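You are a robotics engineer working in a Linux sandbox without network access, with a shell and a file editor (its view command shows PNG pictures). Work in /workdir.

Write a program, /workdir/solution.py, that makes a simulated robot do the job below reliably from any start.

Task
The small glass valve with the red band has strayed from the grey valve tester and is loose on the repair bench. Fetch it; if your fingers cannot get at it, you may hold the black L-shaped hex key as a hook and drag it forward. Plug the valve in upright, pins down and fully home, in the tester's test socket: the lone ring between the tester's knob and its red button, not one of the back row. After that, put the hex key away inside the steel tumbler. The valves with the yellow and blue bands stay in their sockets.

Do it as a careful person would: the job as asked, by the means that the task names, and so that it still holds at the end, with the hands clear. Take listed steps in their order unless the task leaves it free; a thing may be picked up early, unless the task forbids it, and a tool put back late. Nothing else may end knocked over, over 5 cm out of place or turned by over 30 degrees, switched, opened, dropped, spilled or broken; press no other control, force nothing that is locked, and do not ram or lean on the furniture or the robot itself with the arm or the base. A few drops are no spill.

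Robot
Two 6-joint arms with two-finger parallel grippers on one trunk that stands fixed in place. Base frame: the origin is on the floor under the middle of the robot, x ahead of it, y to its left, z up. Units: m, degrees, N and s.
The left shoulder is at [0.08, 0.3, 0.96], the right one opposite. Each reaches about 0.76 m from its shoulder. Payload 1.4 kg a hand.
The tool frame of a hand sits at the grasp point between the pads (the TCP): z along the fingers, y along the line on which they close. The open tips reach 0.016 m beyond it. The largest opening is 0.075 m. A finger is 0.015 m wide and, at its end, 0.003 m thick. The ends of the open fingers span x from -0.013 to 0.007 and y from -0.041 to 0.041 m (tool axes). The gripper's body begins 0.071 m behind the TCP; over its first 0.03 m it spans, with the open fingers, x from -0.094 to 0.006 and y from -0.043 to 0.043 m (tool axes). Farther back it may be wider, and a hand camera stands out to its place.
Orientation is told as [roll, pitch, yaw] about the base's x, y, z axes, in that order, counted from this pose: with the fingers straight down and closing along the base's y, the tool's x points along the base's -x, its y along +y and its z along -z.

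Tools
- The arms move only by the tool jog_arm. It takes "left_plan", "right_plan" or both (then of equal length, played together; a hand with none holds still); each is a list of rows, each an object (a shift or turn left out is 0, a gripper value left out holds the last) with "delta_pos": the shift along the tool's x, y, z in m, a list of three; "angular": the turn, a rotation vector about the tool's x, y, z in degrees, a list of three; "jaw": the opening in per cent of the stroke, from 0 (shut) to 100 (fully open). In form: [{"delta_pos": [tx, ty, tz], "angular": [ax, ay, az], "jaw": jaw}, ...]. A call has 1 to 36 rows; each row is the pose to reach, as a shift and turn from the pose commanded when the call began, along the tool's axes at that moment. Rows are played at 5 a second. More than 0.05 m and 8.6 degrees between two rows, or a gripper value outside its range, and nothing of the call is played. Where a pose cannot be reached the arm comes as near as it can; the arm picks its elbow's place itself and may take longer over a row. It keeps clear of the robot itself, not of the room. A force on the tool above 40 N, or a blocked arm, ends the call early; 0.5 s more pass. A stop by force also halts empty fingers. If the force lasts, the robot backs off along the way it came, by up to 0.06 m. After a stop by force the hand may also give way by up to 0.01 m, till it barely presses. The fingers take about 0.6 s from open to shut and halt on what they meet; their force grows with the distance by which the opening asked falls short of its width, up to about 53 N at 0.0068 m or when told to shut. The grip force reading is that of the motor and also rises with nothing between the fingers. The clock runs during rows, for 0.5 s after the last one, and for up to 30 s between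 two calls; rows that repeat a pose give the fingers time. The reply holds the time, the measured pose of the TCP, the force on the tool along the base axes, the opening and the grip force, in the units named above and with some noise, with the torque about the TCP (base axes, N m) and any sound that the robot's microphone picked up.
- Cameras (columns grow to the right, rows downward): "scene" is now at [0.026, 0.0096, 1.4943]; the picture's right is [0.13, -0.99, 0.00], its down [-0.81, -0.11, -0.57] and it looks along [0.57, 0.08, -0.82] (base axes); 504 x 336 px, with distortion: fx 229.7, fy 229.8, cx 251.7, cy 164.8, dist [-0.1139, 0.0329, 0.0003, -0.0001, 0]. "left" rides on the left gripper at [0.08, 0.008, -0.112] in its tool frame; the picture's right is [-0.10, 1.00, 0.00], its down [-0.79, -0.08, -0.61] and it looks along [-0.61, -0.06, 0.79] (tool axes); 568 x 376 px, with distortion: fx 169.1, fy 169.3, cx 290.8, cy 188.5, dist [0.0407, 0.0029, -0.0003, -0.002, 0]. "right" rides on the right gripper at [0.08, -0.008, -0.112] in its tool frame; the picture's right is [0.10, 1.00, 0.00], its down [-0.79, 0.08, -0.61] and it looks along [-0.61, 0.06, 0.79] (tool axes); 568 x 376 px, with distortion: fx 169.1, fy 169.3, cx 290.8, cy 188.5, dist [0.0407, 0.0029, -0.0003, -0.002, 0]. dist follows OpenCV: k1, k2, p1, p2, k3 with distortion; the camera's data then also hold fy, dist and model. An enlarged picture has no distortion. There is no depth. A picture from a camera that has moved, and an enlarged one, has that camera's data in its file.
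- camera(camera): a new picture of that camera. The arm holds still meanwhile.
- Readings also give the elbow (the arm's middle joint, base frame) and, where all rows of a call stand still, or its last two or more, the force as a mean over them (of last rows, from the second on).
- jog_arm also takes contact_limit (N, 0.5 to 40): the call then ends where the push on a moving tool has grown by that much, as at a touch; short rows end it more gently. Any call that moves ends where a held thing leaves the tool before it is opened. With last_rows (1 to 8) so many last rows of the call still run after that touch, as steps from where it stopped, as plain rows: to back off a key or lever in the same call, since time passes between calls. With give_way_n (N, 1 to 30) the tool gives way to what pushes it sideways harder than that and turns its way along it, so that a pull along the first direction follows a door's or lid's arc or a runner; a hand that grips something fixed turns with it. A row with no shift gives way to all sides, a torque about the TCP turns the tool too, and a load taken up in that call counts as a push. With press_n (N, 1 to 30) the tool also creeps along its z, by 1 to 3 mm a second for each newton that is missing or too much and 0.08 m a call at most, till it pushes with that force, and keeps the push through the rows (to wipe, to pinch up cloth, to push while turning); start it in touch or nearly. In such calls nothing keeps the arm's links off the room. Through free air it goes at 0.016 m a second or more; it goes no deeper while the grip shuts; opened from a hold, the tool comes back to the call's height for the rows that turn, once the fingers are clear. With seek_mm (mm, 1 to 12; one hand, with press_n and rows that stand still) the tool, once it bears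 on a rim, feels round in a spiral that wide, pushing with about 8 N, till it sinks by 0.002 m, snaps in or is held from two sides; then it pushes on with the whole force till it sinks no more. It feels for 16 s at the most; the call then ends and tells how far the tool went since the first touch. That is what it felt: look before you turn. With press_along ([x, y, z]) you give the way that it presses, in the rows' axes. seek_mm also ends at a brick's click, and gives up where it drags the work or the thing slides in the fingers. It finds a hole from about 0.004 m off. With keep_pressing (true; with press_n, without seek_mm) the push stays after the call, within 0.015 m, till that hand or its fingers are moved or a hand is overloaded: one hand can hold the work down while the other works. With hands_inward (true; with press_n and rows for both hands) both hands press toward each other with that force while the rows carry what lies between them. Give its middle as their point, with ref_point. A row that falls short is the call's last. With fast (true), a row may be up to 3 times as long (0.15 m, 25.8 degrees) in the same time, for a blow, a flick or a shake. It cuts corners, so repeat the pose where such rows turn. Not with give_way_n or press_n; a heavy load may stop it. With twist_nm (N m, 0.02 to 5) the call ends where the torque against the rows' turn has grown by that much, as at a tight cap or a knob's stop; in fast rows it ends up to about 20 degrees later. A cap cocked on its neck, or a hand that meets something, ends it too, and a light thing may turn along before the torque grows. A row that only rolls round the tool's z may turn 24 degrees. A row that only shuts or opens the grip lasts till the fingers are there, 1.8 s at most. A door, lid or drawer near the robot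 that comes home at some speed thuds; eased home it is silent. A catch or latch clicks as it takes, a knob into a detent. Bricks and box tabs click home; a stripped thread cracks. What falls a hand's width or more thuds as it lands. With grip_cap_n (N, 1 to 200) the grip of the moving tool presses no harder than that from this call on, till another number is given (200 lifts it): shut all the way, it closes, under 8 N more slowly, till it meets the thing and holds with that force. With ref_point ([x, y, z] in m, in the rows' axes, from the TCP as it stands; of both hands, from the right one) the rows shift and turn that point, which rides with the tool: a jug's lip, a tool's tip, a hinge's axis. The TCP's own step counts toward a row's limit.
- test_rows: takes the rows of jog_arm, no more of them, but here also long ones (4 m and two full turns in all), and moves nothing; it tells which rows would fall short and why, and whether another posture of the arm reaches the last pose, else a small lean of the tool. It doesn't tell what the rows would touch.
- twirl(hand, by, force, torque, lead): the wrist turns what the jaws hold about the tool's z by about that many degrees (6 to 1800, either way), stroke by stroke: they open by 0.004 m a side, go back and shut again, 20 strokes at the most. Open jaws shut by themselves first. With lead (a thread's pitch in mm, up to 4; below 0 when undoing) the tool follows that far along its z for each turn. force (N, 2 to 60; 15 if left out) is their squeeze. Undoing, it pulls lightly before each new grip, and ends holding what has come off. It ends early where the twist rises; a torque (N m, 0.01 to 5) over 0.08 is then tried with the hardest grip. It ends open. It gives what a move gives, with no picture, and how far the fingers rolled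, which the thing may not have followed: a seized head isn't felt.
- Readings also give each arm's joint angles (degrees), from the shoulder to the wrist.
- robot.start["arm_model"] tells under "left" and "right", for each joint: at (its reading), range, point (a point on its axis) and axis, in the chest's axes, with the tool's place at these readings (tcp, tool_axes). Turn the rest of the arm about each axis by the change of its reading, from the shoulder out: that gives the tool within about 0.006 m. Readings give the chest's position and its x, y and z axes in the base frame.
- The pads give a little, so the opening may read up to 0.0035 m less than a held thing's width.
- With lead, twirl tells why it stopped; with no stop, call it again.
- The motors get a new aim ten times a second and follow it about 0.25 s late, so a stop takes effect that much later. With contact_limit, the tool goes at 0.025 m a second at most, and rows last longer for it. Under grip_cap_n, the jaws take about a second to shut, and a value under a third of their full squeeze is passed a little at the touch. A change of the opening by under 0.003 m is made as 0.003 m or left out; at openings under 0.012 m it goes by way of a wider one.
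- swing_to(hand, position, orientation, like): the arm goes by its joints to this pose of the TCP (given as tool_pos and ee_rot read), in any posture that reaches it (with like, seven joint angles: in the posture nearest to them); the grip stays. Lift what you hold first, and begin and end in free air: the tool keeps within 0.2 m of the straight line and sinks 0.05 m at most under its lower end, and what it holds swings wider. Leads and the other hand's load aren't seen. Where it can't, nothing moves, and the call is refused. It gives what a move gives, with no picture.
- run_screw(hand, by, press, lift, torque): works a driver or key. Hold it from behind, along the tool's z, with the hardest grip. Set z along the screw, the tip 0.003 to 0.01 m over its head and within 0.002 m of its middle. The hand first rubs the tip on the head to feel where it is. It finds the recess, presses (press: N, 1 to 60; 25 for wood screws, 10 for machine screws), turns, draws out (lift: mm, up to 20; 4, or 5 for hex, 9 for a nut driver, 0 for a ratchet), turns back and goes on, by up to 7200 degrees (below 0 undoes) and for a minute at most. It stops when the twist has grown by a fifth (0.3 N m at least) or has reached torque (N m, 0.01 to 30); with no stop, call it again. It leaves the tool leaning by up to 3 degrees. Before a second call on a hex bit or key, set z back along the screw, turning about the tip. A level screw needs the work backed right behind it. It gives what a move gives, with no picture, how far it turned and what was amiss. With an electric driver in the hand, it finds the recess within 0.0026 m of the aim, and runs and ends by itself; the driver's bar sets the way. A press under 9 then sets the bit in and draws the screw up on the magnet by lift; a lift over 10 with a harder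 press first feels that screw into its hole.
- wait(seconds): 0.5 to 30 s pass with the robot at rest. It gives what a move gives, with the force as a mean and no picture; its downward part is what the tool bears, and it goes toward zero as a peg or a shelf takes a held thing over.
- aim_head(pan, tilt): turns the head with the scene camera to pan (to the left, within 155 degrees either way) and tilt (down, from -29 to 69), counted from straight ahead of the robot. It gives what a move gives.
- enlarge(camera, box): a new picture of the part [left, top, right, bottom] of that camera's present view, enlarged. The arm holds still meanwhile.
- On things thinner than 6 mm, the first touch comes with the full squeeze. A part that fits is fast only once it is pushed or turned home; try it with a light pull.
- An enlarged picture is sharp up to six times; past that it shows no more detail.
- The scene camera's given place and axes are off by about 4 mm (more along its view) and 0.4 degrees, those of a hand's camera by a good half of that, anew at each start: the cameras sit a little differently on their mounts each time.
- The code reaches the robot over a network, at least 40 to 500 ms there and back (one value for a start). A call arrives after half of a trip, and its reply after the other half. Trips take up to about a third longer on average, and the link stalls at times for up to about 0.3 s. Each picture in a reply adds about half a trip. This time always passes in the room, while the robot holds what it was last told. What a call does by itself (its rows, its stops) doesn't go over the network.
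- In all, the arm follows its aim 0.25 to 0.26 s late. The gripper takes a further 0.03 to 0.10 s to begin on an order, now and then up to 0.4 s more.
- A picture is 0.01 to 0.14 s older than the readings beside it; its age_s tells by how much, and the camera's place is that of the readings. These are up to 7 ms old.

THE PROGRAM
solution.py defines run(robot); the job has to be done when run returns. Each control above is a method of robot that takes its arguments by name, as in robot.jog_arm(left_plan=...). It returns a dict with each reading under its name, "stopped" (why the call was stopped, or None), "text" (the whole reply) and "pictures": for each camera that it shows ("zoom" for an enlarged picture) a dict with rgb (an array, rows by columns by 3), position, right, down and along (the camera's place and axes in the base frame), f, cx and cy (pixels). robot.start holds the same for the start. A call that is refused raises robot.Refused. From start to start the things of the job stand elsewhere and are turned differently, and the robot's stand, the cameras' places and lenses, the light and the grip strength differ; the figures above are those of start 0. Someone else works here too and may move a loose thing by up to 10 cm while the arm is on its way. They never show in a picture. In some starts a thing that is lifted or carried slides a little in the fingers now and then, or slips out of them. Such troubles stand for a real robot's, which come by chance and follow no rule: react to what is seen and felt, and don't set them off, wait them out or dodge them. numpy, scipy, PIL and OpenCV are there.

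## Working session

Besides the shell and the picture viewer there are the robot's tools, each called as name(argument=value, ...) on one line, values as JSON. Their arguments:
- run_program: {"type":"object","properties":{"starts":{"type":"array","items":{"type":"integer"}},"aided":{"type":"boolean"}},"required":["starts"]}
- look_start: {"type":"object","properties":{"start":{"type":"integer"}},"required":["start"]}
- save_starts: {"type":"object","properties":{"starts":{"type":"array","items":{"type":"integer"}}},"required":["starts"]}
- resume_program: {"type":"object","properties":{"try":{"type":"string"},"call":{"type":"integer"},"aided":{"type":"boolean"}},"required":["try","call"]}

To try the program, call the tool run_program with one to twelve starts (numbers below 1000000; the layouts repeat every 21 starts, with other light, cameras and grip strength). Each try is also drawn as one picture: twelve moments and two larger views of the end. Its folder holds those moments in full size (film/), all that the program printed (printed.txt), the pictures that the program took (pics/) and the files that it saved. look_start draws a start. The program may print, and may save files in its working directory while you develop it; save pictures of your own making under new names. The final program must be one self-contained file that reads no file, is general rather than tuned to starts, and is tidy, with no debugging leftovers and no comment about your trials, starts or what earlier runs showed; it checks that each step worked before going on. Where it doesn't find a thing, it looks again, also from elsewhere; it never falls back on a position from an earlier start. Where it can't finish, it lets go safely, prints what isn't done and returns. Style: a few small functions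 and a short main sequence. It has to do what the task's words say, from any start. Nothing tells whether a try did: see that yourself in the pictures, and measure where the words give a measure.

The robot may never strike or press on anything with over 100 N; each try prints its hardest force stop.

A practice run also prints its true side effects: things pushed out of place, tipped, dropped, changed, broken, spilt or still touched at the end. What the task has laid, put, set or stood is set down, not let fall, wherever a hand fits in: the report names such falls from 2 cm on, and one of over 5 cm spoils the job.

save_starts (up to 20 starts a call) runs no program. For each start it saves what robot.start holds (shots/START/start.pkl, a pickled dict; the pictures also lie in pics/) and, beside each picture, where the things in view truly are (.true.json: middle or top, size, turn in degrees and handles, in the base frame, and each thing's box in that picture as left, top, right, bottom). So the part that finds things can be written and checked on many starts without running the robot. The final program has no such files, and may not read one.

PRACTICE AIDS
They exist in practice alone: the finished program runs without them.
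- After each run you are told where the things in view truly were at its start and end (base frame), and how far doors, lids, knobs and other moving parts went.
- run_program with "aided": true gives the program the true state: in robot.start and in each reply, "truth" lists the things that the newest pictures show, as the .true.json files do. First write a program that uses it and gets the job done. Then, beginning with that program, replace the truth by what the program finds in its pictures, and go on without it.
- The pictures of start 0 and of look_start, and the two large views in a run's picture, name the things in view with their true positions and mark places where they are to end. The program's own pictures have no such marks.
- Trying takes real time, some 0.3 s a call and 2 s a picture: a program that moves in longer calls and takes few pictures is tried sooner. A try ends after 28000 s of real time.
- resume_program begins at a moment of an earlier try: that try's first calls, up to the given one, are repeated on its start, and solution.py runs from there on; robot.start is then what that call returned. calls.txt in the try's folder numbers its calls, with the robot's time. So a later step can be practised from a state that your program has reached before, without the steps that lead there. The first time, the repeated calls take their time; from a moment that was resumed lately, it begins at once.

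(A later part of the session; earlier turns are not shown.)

View /workdir/dev/v.png

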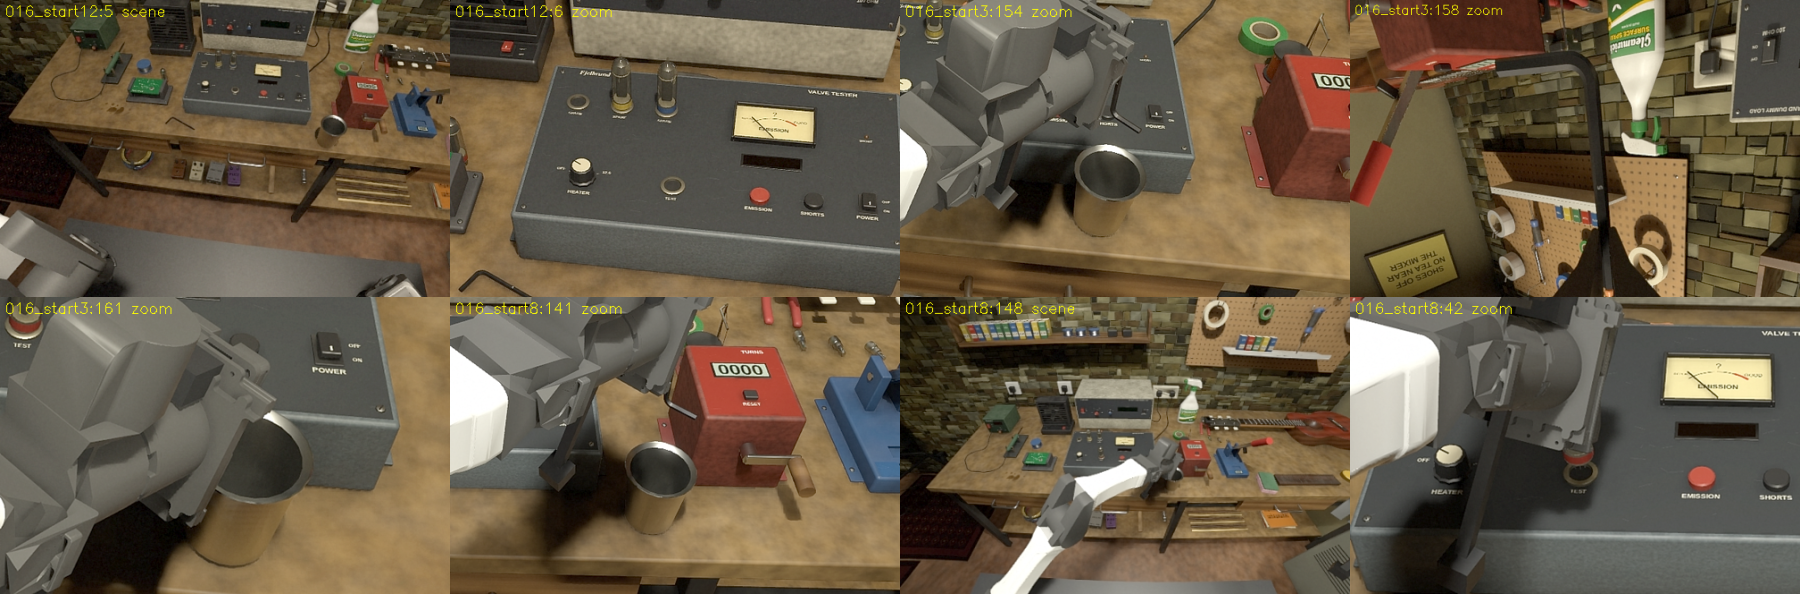

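```bash
cd /workdir && ls -la . src dev runs | head -120
```

```text
.:
total 96
drwxr-xr-x  9 agent agent  4096 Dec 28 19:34 .
drwxr-xr-x 22 root  root   4096 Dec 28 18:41 ..
drwxr-xr-x  2 agent agent  4096 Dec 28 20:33 __pycache__
drwxr-xr-x  2 agent agent  4096 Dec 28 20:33 dev
drwxr-xr-x  2 agent agent  4096 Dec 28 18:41 pics
drwxr-xr-x 23 agent agent  4096 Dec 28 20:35 runs
drwxr-xr-x 24 agent agent  4096 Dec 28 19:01 shots
-rw-r--r--  1 agent agent 53838 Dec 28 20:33 solution.py
drwxr-xr-x  2 agent agent  4096 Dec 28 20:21 src
drwxr-xr-x  3 agent agent  4096 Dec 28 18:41 start0

dev:
total 17556
drwxr-xr-x 2 agent agent    4096 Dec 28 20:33 .
drwxr-xr-x 9 agent agent    4096 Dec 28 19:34 ..
-rw-r--r-- 1 agent agent    5767 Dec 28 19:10 ba.py
-rw-r--r-- 1 agent agent    3682 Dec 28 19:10 ba005.pkl
-rw-r--r-- 1 agent agent    3648 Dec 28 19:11 ba005g.pkl
-rw-r--r-- 1 agent agent   13298 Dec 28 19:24 ba006.pkl
-rw-r--r-- 1 agent agent    4240 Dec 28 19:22 ba2.py
-rwxr-xr-x 1 agent agent     266 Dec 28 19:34 build.sh
-rw-r--r-- 1 agent agent     784 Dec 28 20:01 dl.py
-rw-r--r-- 1 agent agent    1282 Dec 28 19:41 e0.py
-rw-r--r-- 1 agent agent    2023 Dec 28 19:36 e1.py
-rw-r--r-- 1 agent agent    2091 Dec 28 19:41 e2.py
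-rw-r--r-- 1 agent agent    2666 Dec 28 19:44 e3.py
-rw-r--r-- 1 agent agent    1417 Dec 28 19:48 e4.py
-rw-r--r-- 1 agent agent    1235 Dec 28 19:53 e5.py
-rw-r--r-- 1 agent agent    3067 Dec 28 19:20 fit2.py
-rw-r--r-- 1 agent agent    1805 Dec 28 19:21 fit3.py
-rw-r--r-- 1 agent agent     862 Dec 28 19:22 fit4.py
-rw-r--r-- 1 agent agent     862 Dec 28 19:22 fit5.py
-rw-r--r-- 1 agent agent     937 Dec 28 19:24 fit6.py
-rw-r--r-- 1 agent agent    2273 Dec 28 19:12 fitm.py
-rw-r--r-- 1 agent agent    2619 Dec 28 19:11 gauge.py
-rw-r--r-- 1 agent agent    1168 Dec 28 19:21 geo.py
-rw-r--r-- 1 agent agent     661 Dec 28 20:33 hook.py
-rw-r--r-- 1 agent agent 2444835 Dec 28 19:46 hover1.pkl
-rw-r--r-- 1 agent agent     901 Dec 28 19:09 lag.py
-rw-r--r-- 1 agent agent    2703 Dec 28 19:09 lib.py
-rw-r--r-- 1 agent agent    3654 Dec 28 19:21 lm.py
-rw-r--r-- 1 agent agent     602 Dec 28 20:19 lv.py
-rw-r--r-- 1 agent agent 2219361 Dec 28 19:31 m0.png
-rw-r--r-- 1 agent agent 2185892 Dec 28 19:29 m1.png
-rw-r--r-- 1 agent agent 2490785 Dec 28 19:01 m2.png
-rw-r--r-- 1 agent agent 2685815 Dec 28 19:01 m3.png
-rw-r--r-- 1 agent agent 2540282 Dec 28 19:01 m4.png
-rw-r--r-- 1 agent agent 1273267 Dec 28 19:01 m5.png
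-rw-r--r-- 1 agent agent     730 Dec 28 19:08 mont.py
-rw-r--r-- 1 agent agent    1912 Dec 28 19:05 mot.py
-rw-r--r-- 1 agent agent  304183 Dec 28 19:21 obs006.pkl
-rw-r--r-- 1 agent agent    1687 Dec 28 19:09 ortho.py
-rw-r--r-- 1 agent agent    1453 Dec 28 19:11 ov.py
-rw-r--r-- 1 agent agent     908 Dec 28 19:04 reach.py
-rw-r--r-- 1 agent agent     655 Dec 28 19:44 res.py
-rw-r--r-- 1 agent agent    3992 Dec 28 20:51 rp.py
-rw-r--r-- 1 agent agent     911 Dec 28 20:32 t10.py
-rw-r--r-- 1 agent agent     880 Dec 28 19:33 t2.py
-rw-r--r-- 1 agent agent    1002 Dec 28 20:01 t3.py
-rw-r--r-- 1 agent agent    1186 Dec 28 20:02 t4.py
-rw-r--r-- 1 agent agent     757 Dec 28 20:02 t5.py
-rw-r--r-- 1 agent agent     722 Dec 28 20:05 t6.py
-rw-r--r-- 1 agent agent    2223 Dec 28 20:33 t7.py
-rw-r--r-- 1 agent agent     414 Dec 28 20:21 t8.py
-rw-r--r-- 1 agent agent     579 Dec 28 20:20 t9.py
-rw-r--r-- 1 agent agent     701 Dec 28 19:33 t_tester.py
-rw-r--r-- 1 agent agent     779 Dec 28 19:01 tab.py
-rw-r--r-- 1 agent agent 1595763 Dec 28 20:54 v.png
-rw-r--r-- 1 agent agent    1125 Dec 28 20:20 vw.py
-rw-r--r-- 1 agent agent       1 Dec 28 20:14 x0.py
-rw-r--r-- 1 agent agent    1540 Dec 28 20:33 x1.py

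runs:
total 92
drwxr-xr-x 23 agent agent 4096 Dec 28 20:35 .
drwxr-xr-x  9 agent agent 4096 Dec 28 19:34 ..
drwxr-xr-x  3 agent agent 4096 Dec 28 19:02 003_start44
drwxr-xr-x  4 agent agent 4096 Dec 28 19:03 004_start0
drwxr-xr-x  4 agent agent 4096 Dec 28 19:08 005_start0
drwxr-xr-x  4 agent agent 4096 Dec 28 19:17 006_start0
drwxr-xr-x  4 agent agent 4096 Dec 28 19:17 006_start21
drwxr-xr-x  4 agent agent 4096 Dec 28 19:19 006_start42
drwxr-xr-x  4 agent agent 4096 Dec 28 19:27 007_start1
drwxr-xr-x  4 agent agent 4096 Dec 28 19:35 008_start1
drwxr-xr-x  4 agent agent 4096 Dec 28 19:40 009_start1
drwxr-xr-x  4 agent agent 4096 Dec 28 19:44 010_start1
drwxr-xr-x  4 agent agent 4096 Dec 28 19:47 011_start1
drwxr-xr-x  4 agent agent 4096 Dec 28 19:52 012_start1
drwxr-xr-x  4 agent agent 4096 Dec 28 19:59 013_start1
drwxr-xr-x  4 agent agent 4096 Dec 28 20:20 014_start1
drwxr-xr-x  4 agent agent 4096 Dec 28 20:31 015_start1
drwxr-xr-x  4 agent agent 4096 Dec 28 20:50 016_start11
drwxr-xr-x  4 agent agent 4096 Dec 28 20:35 016_start12
drwxr-xr-x  4 agent agent 4096 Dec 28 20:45 016_start14
drwxr-xr-x  4 agent agent 4096 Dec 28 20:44 016_start3
drwxr-xr-x  4 agent agent 4096 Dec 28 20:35 016_start4
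drwxr-xr-x  4 agent agent 4096 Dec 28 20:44 016_start8

src:
total 76
drwxr-xr-x 2 agent agent 4096 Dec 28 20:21 .
drwxr-xr-x 9 agent agent 4096 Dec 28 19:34 ..
-rw-r--r-- 1 agent agent 3893 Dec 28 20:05 a_geom.py
-rw-r--r-- 1 agent agent 8914 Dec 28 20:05 b_view.py
-rw-r--r-- 1 agent agent 9285 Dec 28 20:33 c_arm.py
-rw-r--r-- 1 agent agent 9518 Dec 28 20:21 d_find.py
-rw-r--r-- 1 agent agent 8346 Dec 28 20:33 e_plan.py
-rw-r--r-- 1 agent agent 3011 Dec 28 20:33 f_things.py
-rw-r--r-- 1 agent agent 8670 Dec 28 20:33 g_job.py
```

```bash
cd /workdir && cat src/a_geom.py src/b_view.py
```

```text
"""Plug the stray valve into the tester's test socket, then put the hex key in the tumbler.

Places are given in the tester's frame: the origin is on the panel in the middle of the test
socket, x points to the tester's back, y to its left and z up. Units: m, degrees, N.
"""
from dataclasses import dataclass

import cv2
import numpy as np
from scipy.ndimage import map_coordinates
from scipy.spatial.transform import Rotation

X, Y, Z = np.eye(3)
BENCH = -0.070                      # the bench top lies this far under the tester's panel
STROKE = 0.075                      # the jaws' largest opening


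class Trouble(Exception):
    """A step did not work."""


# ---------------------------------------------------------------- geometry

def pose(turn=(0, 0, 0), shift=(0, 0, 0)):
    """4x4 transforms from rotation vectors and shifts; both may be stacked."""
    turn, shift = np.broadcast_arrays(np.radians(turn), np.asarray(shift, float))
    out = np.zeros(turn.shape[:-1] + (4, 4))
    matrices = Rotation.from_rotvec(turn.reshape(-1, 3).copy()).as_matrix()
    out[..., :3, :3] = matrices.reshape(turn.shape + (3,))
    out[..., :3, 3], out[..., 3, 3] = shift, 1
    return out


def frame(axes, origin):
    """The transform with these three axes and this origin."""
    return pose(Rotation.from_matrix(np.transpose(axes)).as_rotvec(degrees=True), origin)


def inverse(transform):
    return np.linalg.inv(transform)


def place(transform, points):
    """Points (n x 3) carried by a transform, or by each of a stack of them."""
    return points @ np.swapaxes(transform[..., :3, :3], -1, -2) + transform[..., None, :3, 3]


def gap(start, end):
    """Shift and rotation vector, along the outer axes, from one pose to another."""
    turn = end[..., :3, :3] @ np.swapaxes(start[..., :3, :3], -1, -2)
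    vectors = Rotation.from_matrix(turn.reshape(-1, 3, 3)).as_rotvec(degrees=True)
    return np.concatenate([end[..., :3, 3] - start[..., :3, 3],
                           vectors.reshape(turn.shape[:-1])], -1)


def size(vectors):
    return np.linalg.norm(vectors, axis=-1)


def about(axis, angles):
    return pose(np.multiply.outer(angles, axis))


FINGERS_DOWN = about(Y, 180)


def pointing(position, heading, lean, roll=0):
    """Tool pose whose fingers lean from straight down toward a heading."""
    return (pose(shift=position) @ about(Z, heading) @ about(-Y, lean) @ FINGERS_DOWN
            @ about(Z, roll))


def bearing(vector):
    return np.degrees(np.arctan2(vector[..., 1], vector[..., 0]))


def circle(count):
    angles = np.arange(count) * 2 * np.pi / count
    return np.c_[np.cos(angles), np.sin(angles), np.zeros(count)]


def grid(*values):
    """Every combination of the values, one to a row."""
    return np.stack(np.meshgrid(*values, indexing="ij"), -1).reshape(-1, len(values))


def linearised(function, values):
    """A function's flattened result, and its derivatives; it has to take stacked values."""
    results = function(values + 1e-5 * np.eye(len(values) + 1, len(values), -1))
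    results = results.reshape(len(results), -1)
    return results[0], (results[1:] - results[0]).T / 1e-5


def estimate(model, measured, noise, mean, spread):
    """The likeliest values, given a prior (mean, covariance) and model(values) = measured.
    Returns them with their covariance and the worst misfit in standard deviations."""
    values, measured, noise = mean, np.ravel(measured), np.ravel(noise)
    for _ in range(4):
        expected, rates = linearised(model, values)
        gain = np.linalg.solve(rates @ spread @ rates.T + np.diag(noise ** 2), rates @ spread).T
        values = mean + gain @ (measured - expected + rates @ (values - mean))
    off = values - mean
    worst = max(np.abs((measured - expected) / noise).max(), np.abs(off / np.sqrt(np.diag(spread))).max())
    return values, spread - gain @ rates @ spread, worst


# ---------------------------------------------------------------- pictures

RED = np.float32([1, -1.5, 0.5])


def camera_pose(picture):
    return frame([picture["right"], picture["down"], picture["along"]], picture["position"])


@dataclass
class View:
    """A picture with the pose of its camera."""
    picture: dict
    pose: np.ndarray

    def __post_init__(self):
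        p = self.picture
        self.rgb = p["rgb"].astype(np.float32)
        self.eye = self.pose[:3, 3]
        self.lens = np.array([[p["f"], 0, p["cx"]], [0, p.get("fy", p["f"]), p["cy"]], [0, 0, 1]])
        self.distortion = np.array(p.get("dist", np.zeros(5)), float)

    def project(self, points, camera=None):
        """Pixels of points; those behind the camera land far outside the picture."""
        camera = self.pose if camera is None else camera
        local = place(inverse(camera), np.atleast_2d(points))
        flat = np.clip(local[..., :2] / np.maximum(local[..., 2:], 1e-6), -2.5, 2.5)
        k1, k2, p1, p2, _ = self.distortion
        r2, tangential = (flat ** 2).sum(-1, keepdims=True), np.array([p2, p1])
        flat = flat * (1 + k1 * r2 + k2 * r2 ** 2 + 2 * (flat @ tangential)[..., None])
        return (flat + r2 * tangential) * np.diag(self.lens)[:2] + self.lens[:2, 2]

    def on_level(self, pixels, height):
        """Where the rays through the pixels meet a level plane."""
        pixels = np.array(pixels, float).reshape(-1, 1, 2)
        flat = cv2.undistortPoints(pixels, self.lens, self.distortion)[:, 0]
        rays = np.c_[flat, np.ones(len(flat))] @ self.pose[:3, :3].T
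        return self.eye + rays * ((height - self.eye[2]) / rays[:, 2:])

    def shows(self, pixels):
        return ((pixels > 3) & (pixels < np.array(self.rgb.shape[1::-1]) - 4)).all(-1)

    def brightness(self):
        return np.log(self.rgb[..., 0] + 15)

    def redness(self):
        """About 0.7 on red things, about 0 on grey and on brown ones."""
        return np.log(self.rgb + 8) @ RED

    def at(self, image, points):
        """Values of an image of this view where it shows these points; nan where it doesn't."""
        pixels = self.project(points.reshape(-1, 3))
        return map_coordinates(image, pixels.T[::-1], order=1, cval=np.nan).reshape(points.shape[:-1])


class Camera:
    """One of the robot's cameras; locate(picture) tells where it truly was."""

    def __init__(self, robot, name, locate):
        self.robot, self.name, self.locate = robot, name, locate
        self.whole = None

    def look(self):
        picture = self.robot.camera(camera=self.name)["pictures"][self.name]
        self.whole = View(picture, self.locate(picture))
        return self.whole

    def zoom(self, point, width):
        """A new picture, from where the last look was taken, of about this width round a point."""
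        whole = View(self.whole.picture, self.locate(self.whole.picture))
        full = np.array(whole.rgb.shape[1::-1])
        part = width * whole.lens[0, 0] / size(point - whole.eye) / full[0]
        half = full / 2 * np.clip(part, 1 / 6, 0.8)
        middle = np.clip(whole.project(point)[0], half, full - half)
        reply = self.robot.enlarge(camera=self.name, box=np.r_[middle - half, middle + half].tolist())
        return View(reply["pictures"]["zoom"], self.locate(reply["pictures"]["zoom"]))


def sample(image, pixels):
    """Values of an image at pixels (m x n x 2)."""
    return cv2.remap(image, pixels.astype(np.float32), None, cv2.INTER_CUBIC)


def slopes(image, blur=0.8):
    smooth = cv2.GaussianBlur(image, (0, 0), blur)
    return np.stack([cv2.Scharr(smooth, -1, 1, 0), cv2.Scharr(smooth, -1, 0, 1)], -1) / 32


def blobs(mask):
    """Middles and areas of the patches in a mask."""
    _, _, stats, middles = cv2.connectedComponentsWithStats(mask.astype(np.uint8))
    return middles[1:], stats[1:, cv2.CC_STAT_AREA]


def outline_in(view, points, tangents, camera=None):
    """Pixels, normals toward the bright side, and weights of an outline's points."""
    pixels = view.project(points, camera)
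    along = view.project(points + 1e-4 * tangents, camera) - pixels
    length = size(along) + 1e-12
    return pixels, along[:, ::-1] * [1, -1] / length[:, None], length / length.sum()


def match_outline(slope, pixels, normals, weights, reach):
    """The shift that lays an outline on the picture's edges, and the share of it that fits."""
    shift = np.zeros(2)
    for span, step in ((reach, max(1, reach / 60)), (2, 0.25), (0.25, 0.0625)):
        steps = np.arange(-span, span + 1e-6, step)
        shifts = shift + grid(steps, steps)
        found = sample(slope, pixels + shifts[:, None])
        strength, across = size(found), (found * normals).sum(-1)
        best = np.argmax((across * np.abs(across) / (strength + 0.02) ** 1.5) @ weights)
        shift = shifts[best]
    return shift, ((across[best] > 0.8 * strength[best]) & (strength[best] > 0.03)) @ weights


# ---------------------------------------------------------------- the tester

def disc(radius):
    return radius * circle(24), circle(24)


def oblong(half_x, half_y):
    normals = np.repeat([X, Y, -X, -Y], 8, axis=0)
    along = np.cross(Z, normals) * np.tile(np.linspace(-0.85, 0.85, 8), 4)[:, None]
    return (normals + along) * [half_x, half_y, 0], normals


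# A mark is its middle and its outlines: (shape, height of its near edge, of its far edge,
# +1 if bright inside or -1 if dark).
RING = [(disc(0.0129), 0.0005, 0.002, 1), (disc(0.009), 0.0025, 0.001, -1)]
MARKS = {"meter": ([0.105, -0.0995, 0], [(oblong(0.0245, 0.0425), 0.002, -0.0005, 1)]),
         "button": ([-0.005, -0.09, 0], [(disc(0.0098), 0.001, 0.007, 1)]),
         "knob": ([0, 0.095, 0], [(disc(0.0095), 0.019, 0.019, 1)]),
         "socket": ([0, 0, 0], RING),
         "spare": ([0.115, 0.12, 0], RING)}


def mark_outline(name, eye):
    middle, outlines = MARKS[name]
    points, tangents = [], []
    for (edge, normals), near, far, sign in outlines:
        facing = ((eye - middle - edge) * normals).sum(1) > 0
        points.append(middle + edge + np.outer(np.where(facing, near, far), Z))
        tangents.append(sign * np.cross(Z, normals))
    return np.vstack(points), np.vstack(tangents)


def register(view, camera, mean, spread):
    """Correct an estimate (mean, covariance) so that the tester's marks fall where the picture
    shows them; camera(values) is the camera's pose. Also returns the names of the marks seen."""
    slope, values, doubt, seen, worst = slopes(view.brightness()), mean, spread, {}, 0

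    def pixels_of(points):
        return lambda values: view.project(points, camera(values))

    for name in 2 * list(MARKS):
        at = camera(values)
        points, tangents = mark_outline(name, at[:3, 3])
        middle = points.mean(0)
        pixel, rates = linearised(pixels_of(middle), values)
        if not view.shows(pixel):
            continue
        reach = min(80, 3 + 3 * np.sqrt(np.linalg.eigvalsh(rates @ doubt @ rates.T)[1]))
        shift, share = match_outline(slope, *outline_in(view, points, tangents, at), reach)
        if share > 0.7:
            noise = 0.3 + 0.0002 * view.lens[0, 0] / size(middle - at[:3, 3])
            seen[name] = middle, pixel + shift, [noise] * 2
            middles, pixels, noises = map(np.array, zip(*seen.values()))
            values, doubt, worst = estimate(pixels_of(middles), pixels, noises, mean, spread)
    return (values, doubt, list(seen)) if worst < 4 else (mean, spread, [])


def guess_tester(view):
    """Rough pose of the tester: a red button with a bright meter and knob on a dark panel."""
    spots, areas = blobs(view.redness() > 0.4)
    spots = spots[(areas > 2) & (areas < 120)]
    if not len(spots):
        return None
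    meter = grid([0.09, 0.105, 0.12], [-0.13, -0.1, -0.07], [0])
    panel = np.r_[grid([-0.04, 0.04], [-0.21, -0.14, -0.04, 0.04, 0.13], [0]),
                  grid([0.08, 0.13], [-0.19, -0.17, -0.03], [0])]
    probes = np.r_[meter, [[0, 0.095, 0.019]], panel]
    buttons = np.vstack([view.on_level(spots, z) for z in np.arange(0.75, 1.05, 0.02)])
    poses = (pose(shift=buttons)[:, None] @ about(Z, np.arange(-120, 120, 2))
             @ pose(shift=[0.005, 0.09, -0.006])).reshape(-1, 4, 4)
    light = view.at(view.brightness(), place(poses, probes))
    scores = light[:, :9].mean(1) + 0.5 * light[:, 9] - 1.5 * np.maximum(light[:, 10:], 3.5).mean(1)
    scores = np.nan_to_num(scores - light[:, 10:].std(1), nan=-99)
    return poses[np.argmax(scores)]


def locate_tester(view, rough):
    """The tester's pose from its marks, or None if they are not there."""
    def camera(values):
        return pose(values[..., :1] * Z, values[..., 1:]) @ inverse(rough) @ view.pose

    values, _, seen = register(view, camera, np.zeros(4), np.diag([2, 0.01, 0.01, 0.015]) ** 2)
    return view.pose @ inverse(camera(values)) if len(seen) >= 4 else None
```

```bash
cd /workdir && cat src/c_arm.py
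```

```text
# ---------------------------------------------------------------- the arms

SHOULDER_DOWN = np.eye(6)[1]        # this joint alone lowers the hand nearly straight


class Chain:
    """An arm's kinematics as its readings tell them, in the base frame."""
    JOINTS = [0, 1, 3, 4, 5, 6]

    def __init__(self, start, side):
        model, chest = start["arm_model"][side], np.array(start["chest position"])
        self.home, limits, points, axes = (np.array(model[key], float)[self.JOINTS]
                                           for key in ("at", "range", "point", "axis"))
        self.low, self.high = limits.T
        self.points, self.axes = points + chest, axes / size(axes)[:, None]
        self.tool = frame(model["tool_axes"], model["tcp"] + chest)
        self.twists = np.zeros((6, 4, 4))
        self.twists[:, :3, :3] = np.cross(np.eye(3), self.axes[:, None])
        self.twists[:, :3, 3] = np.cross(self.points, self.axes)
        self.leftward = np.sign(axes[0, 2])

    def links(self, joints):
        """How each link is displaced from where it was at the start."""
        angles = np.radians(joints - self.home)[..., None, None]
        links = np.eye(4) + np.sin(angles) * self.twists + (1 - np.cos(angles)) * (self.twists @ self.twists)
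        for joint in range(1, 6):
            links[..., joint, :, :] = links[..., joint - 1, :, :] @ links[..., joint, :, :]
        return links

    def forward(self, joints):
        return self.links(joints)[..., 5, :, :] @ self.tool

    def solve(self, goals, seed=None):
        """Joint angles for one or many tool poses, and whether they reach them."""
        joints = np.zeros(goals.shape[:-2] + (6,)) + ([0, 40, 80, 30, 90, 0] if seed is None else seed)
        if seed is None:
            joints[..., 0] = self.leftward * bearing(goals[..., :3, 3] - self.points[0])
        for _ in range(25):
            links = self.links(joints)
            at = links[..., 5, :, :] @ self.tool
            error = gap(at, goals) * np.repeat([1000, 3], 3)
            if np.abs(error).max(initial=0) < 0.01:
                break
            axes = (links[..., :3, :3] @ self.axes[..., None])[..., 0]
            levers = at[..., None, :3, 3] - place(links, self.points[:, None])[..., 0, :]
            rates = np.concatenate([np.radians(1000 * np.cross(axes, levers)), 3 * axes], -1)
            normal = rates @ np.swapaxes(rates, -1, -2) + 0.02 * np.eye(6)
            step = np.linalg.solve(normal, rates @ error[..., None])[..., 0]
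            step *= 25 / np.maximum(np.abs(step).max(-1, keepdims=True), 25)
            joints = np.clip(joints + step, self.low + [0, 0, 20, 0, 0, 0], self.high)
        return joints, size(error) < 0.5

    def leeway(self, joints):
        """Degrees to the nearest joint limit; a nearly straight elbow counts as one."""
        return np.minimum(joints - self.low - [0, 0, 25, 0, 0, 0], self.high - joints).min(-1)


class Arm:
    """One arm, with an estimate of how its true pose differs from its readings."""
    # Joint offsets, turn and shift of the shoulder, turn and shift of the camera on its mount.
    DOUBT = np.r_[[4] * 6, [1.5] * 3, [0.02] * 3, [0.25] * 3, [0.0025] * 3]
    DRIFT = np.r_[[0.05] * 6, [0.02] * 3, [0.0003] * 3, [0] * 6]
    WIGGLE = np.outer(np.linspace(2, 0, 16) * (-1) ** np.arange(16), [0.3, 1, -1, -0.7, 0.45, 0.4])

    def __init__(self, robot, side):
        self.robot, self.side, self.chain = robot, side, Chain(robot.start, side)
        self.errors, self.spread = np.zeros(18), np.diag(self.DOUBT ** 2)
        self.base, self.calibrated, self.marks_seen, self.sounds = np.eye(4), False, [], ""
        self.camera = Camera(robot, side, lambda picture: self.camera_at(picture, self.errors))
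        self.mount = inverse(self.chain.tool) @ camera_pose(robot.start["pictures"][side])
        self.thing, self.hold = None, None          # what it holds, and the tool's pose on that
        self.read(robot.start)
        self.commanded = self.joints

    def read(self, reply):
        def reading(name):
            return np.array(reply[f"{self.side}_{name}"])

        turn = Rotation.from_euler("xyz", reading("ee_rot"), degrees=True).as_rotvec(degrees=True)
        told = pose(turn, reading("tool_pos")) @ FINGERS_DOWN
        self.joints = self.chain.solve(told, reading("joint angles")[Chain.JOINTS])[0]
        self.opening, self.stopped = float(reading("gripper_width")), reply["stopped"]
        self.sounds += f" {reply.get('heard', '')}"

    @property
    def load(self):
        """Points of what it holds, in the tool's frame."""
        return place(inverse(self.hold), self.thing.body) if self.thing else np.zeros((0, 3))

    def mounting(self, errors):
        shoulder = self.chain.points[0]
        return self.base @ pose(errors[..., 6:9], shoulder + errors[..., 9:12]) @ pose(shift=-shoulder)

    def shoulder(self):
        return place(self.base, self.chain.points[:1])[0]

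    def tool(self, joints=None, errors=None):
        """True pose of the tool in the tester's frame."""
        joints = self.joints if joints is None else joints
        errors = self.errors if errors is None else errors
        return self.mounting(errors) @ self.chain.forward(joints + errors[..., :6])

    def solve(self, goals, seed=None):
        """Readings at which the tool truly has these poses, and whether they can be reached."""
        joints, reached = self.chain.solve(inverse(self.mounting(self.errors)) @ goals, seed)
        joints = joints - self.errors[:6]
        return joints, reached & (self.chain.leeway(joints) > 2)

    def reach(self, goal, seed=None):
        joints, reached = self.solve(goal, seed)
        if not np.all(reached):
            raise Trouble(f"the {self.side} arm does not reach")
        return joints

    def camera_at(self, picture, errors):
        on_hand = inverse(self.chain.forward(self.joints)) @ camera_pose(picture)
        return self.tool(errors=errors) @ on_hand @ pose(errors[..., 12:15], errors[..., 15:])

    def correct(self, view):
        """Refine the estimate by the tester's marks in a fresh view; returns the view, corrected."""
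        self.errors, self.spread, self.marks_seen = register(
            view, lambda errors: self.camera_at(view.picture, errors),
            self.errors, self.spread + np.diag(self.DRIFT ** 2))
        return View(view.picture, self.camera.locate(view.picture))

    def look(self):
        return self.correct(self.camera.look())

    def play(self, path, jaw=None, **options):
        """Command these joint angles one after the other."""
        steps = gap(np.eye(4), inverse(self.chain.forward(self.commanded)) @ self.chain.forward(np.array(path)))
        rows = [{"delta_pos": step[:3].tolist(), "angular": step[3:].tolist()} for step in steps]
        if jaw is not None:
            rows[0]["jaw"] = 100 * min(jaw / STROKE, 1)
        self.read(self.robot.jog_arm(**{self.side + "_plan": rows}, **options))
        self.commanded, stopped = path[-1], self.stopped
        if stopped or "press_n" in options:
            self.swing(self.joints)
        if stopped:
            raise Trouble(f"the {self.side} arm stopped: {stopped}")

    def swing(self, joints):
        goal = self.chain.forward(joints)
        angles = Rotation.from_matrix((goal @ FINGERS_DOWN)[:3, :3]).as_euler("xyz", degrees=True)
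        self.read(self.robot.swing_to(hand=self.side, position=goal[:3, 3].tolist(),
                                      orientation=angles.tolist(), like=np.insert(joints, 2, 0).tolist()))
        self.commanded = joints

    def go(self, *stations, pace=0.04):
        """Move straight, joint-wise, through these angles, by about this distance a row."""
        path = [self.commanded]
        for station in stations:
            tools = self.chain.forward(np.linspace(path[-1], station, 9))
            steps = gap(tools[:-1], tools[1:])
            rows = 8 * max(size(steps[:, :3]).max() / pace, size(steps[:, 3:]).max() / 7)
            path += list(np.linspace(path[-1], station, int(rows + 0.99) + 1)[1:])
        path.append(path[-1])
        for first in range(1, len(path), 30):
            self.play(path[first:first + 30])

    def settle(self, joints):
        """Come to rest at these angles: a small, fading wiggle works the joints' friction off."""
        if np.abs(joints - self.commanded).max() > 1.5:
            self.go(joints, pace=0.012)
        self.play([joints, *(joints + self.WIGGLE)])

    def lower(self, joints):
        """From rest above these angles, go down to them by the shoulder alone."""
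        self.go(joints + 0.4 * SHOULDER_DOWN, pace=0.008)
        for _ in range(2):
            short = joints[1] - self.joints[1]
            if short > 0.3:
                self.play([self.commanded + short * SHOULDER_DOWN] * 2)

    def lift(self, degrees, pace=0.015):
        self.go(self.commanded - degrees * SHOULDER_DOWN, pace=pace)

    def set_jaws(self, opening):
        self.play([self.commanded] * 4, jaw=opening)

    def press(self, force, **options):
        """Press straight down with this force, then stop pressing."""
        down = inverse(self.tool())[:3, :3] @ -Z
        self.play([self.commanded] * 15, press_n=force, press_along=down.tolist(), **options)
```

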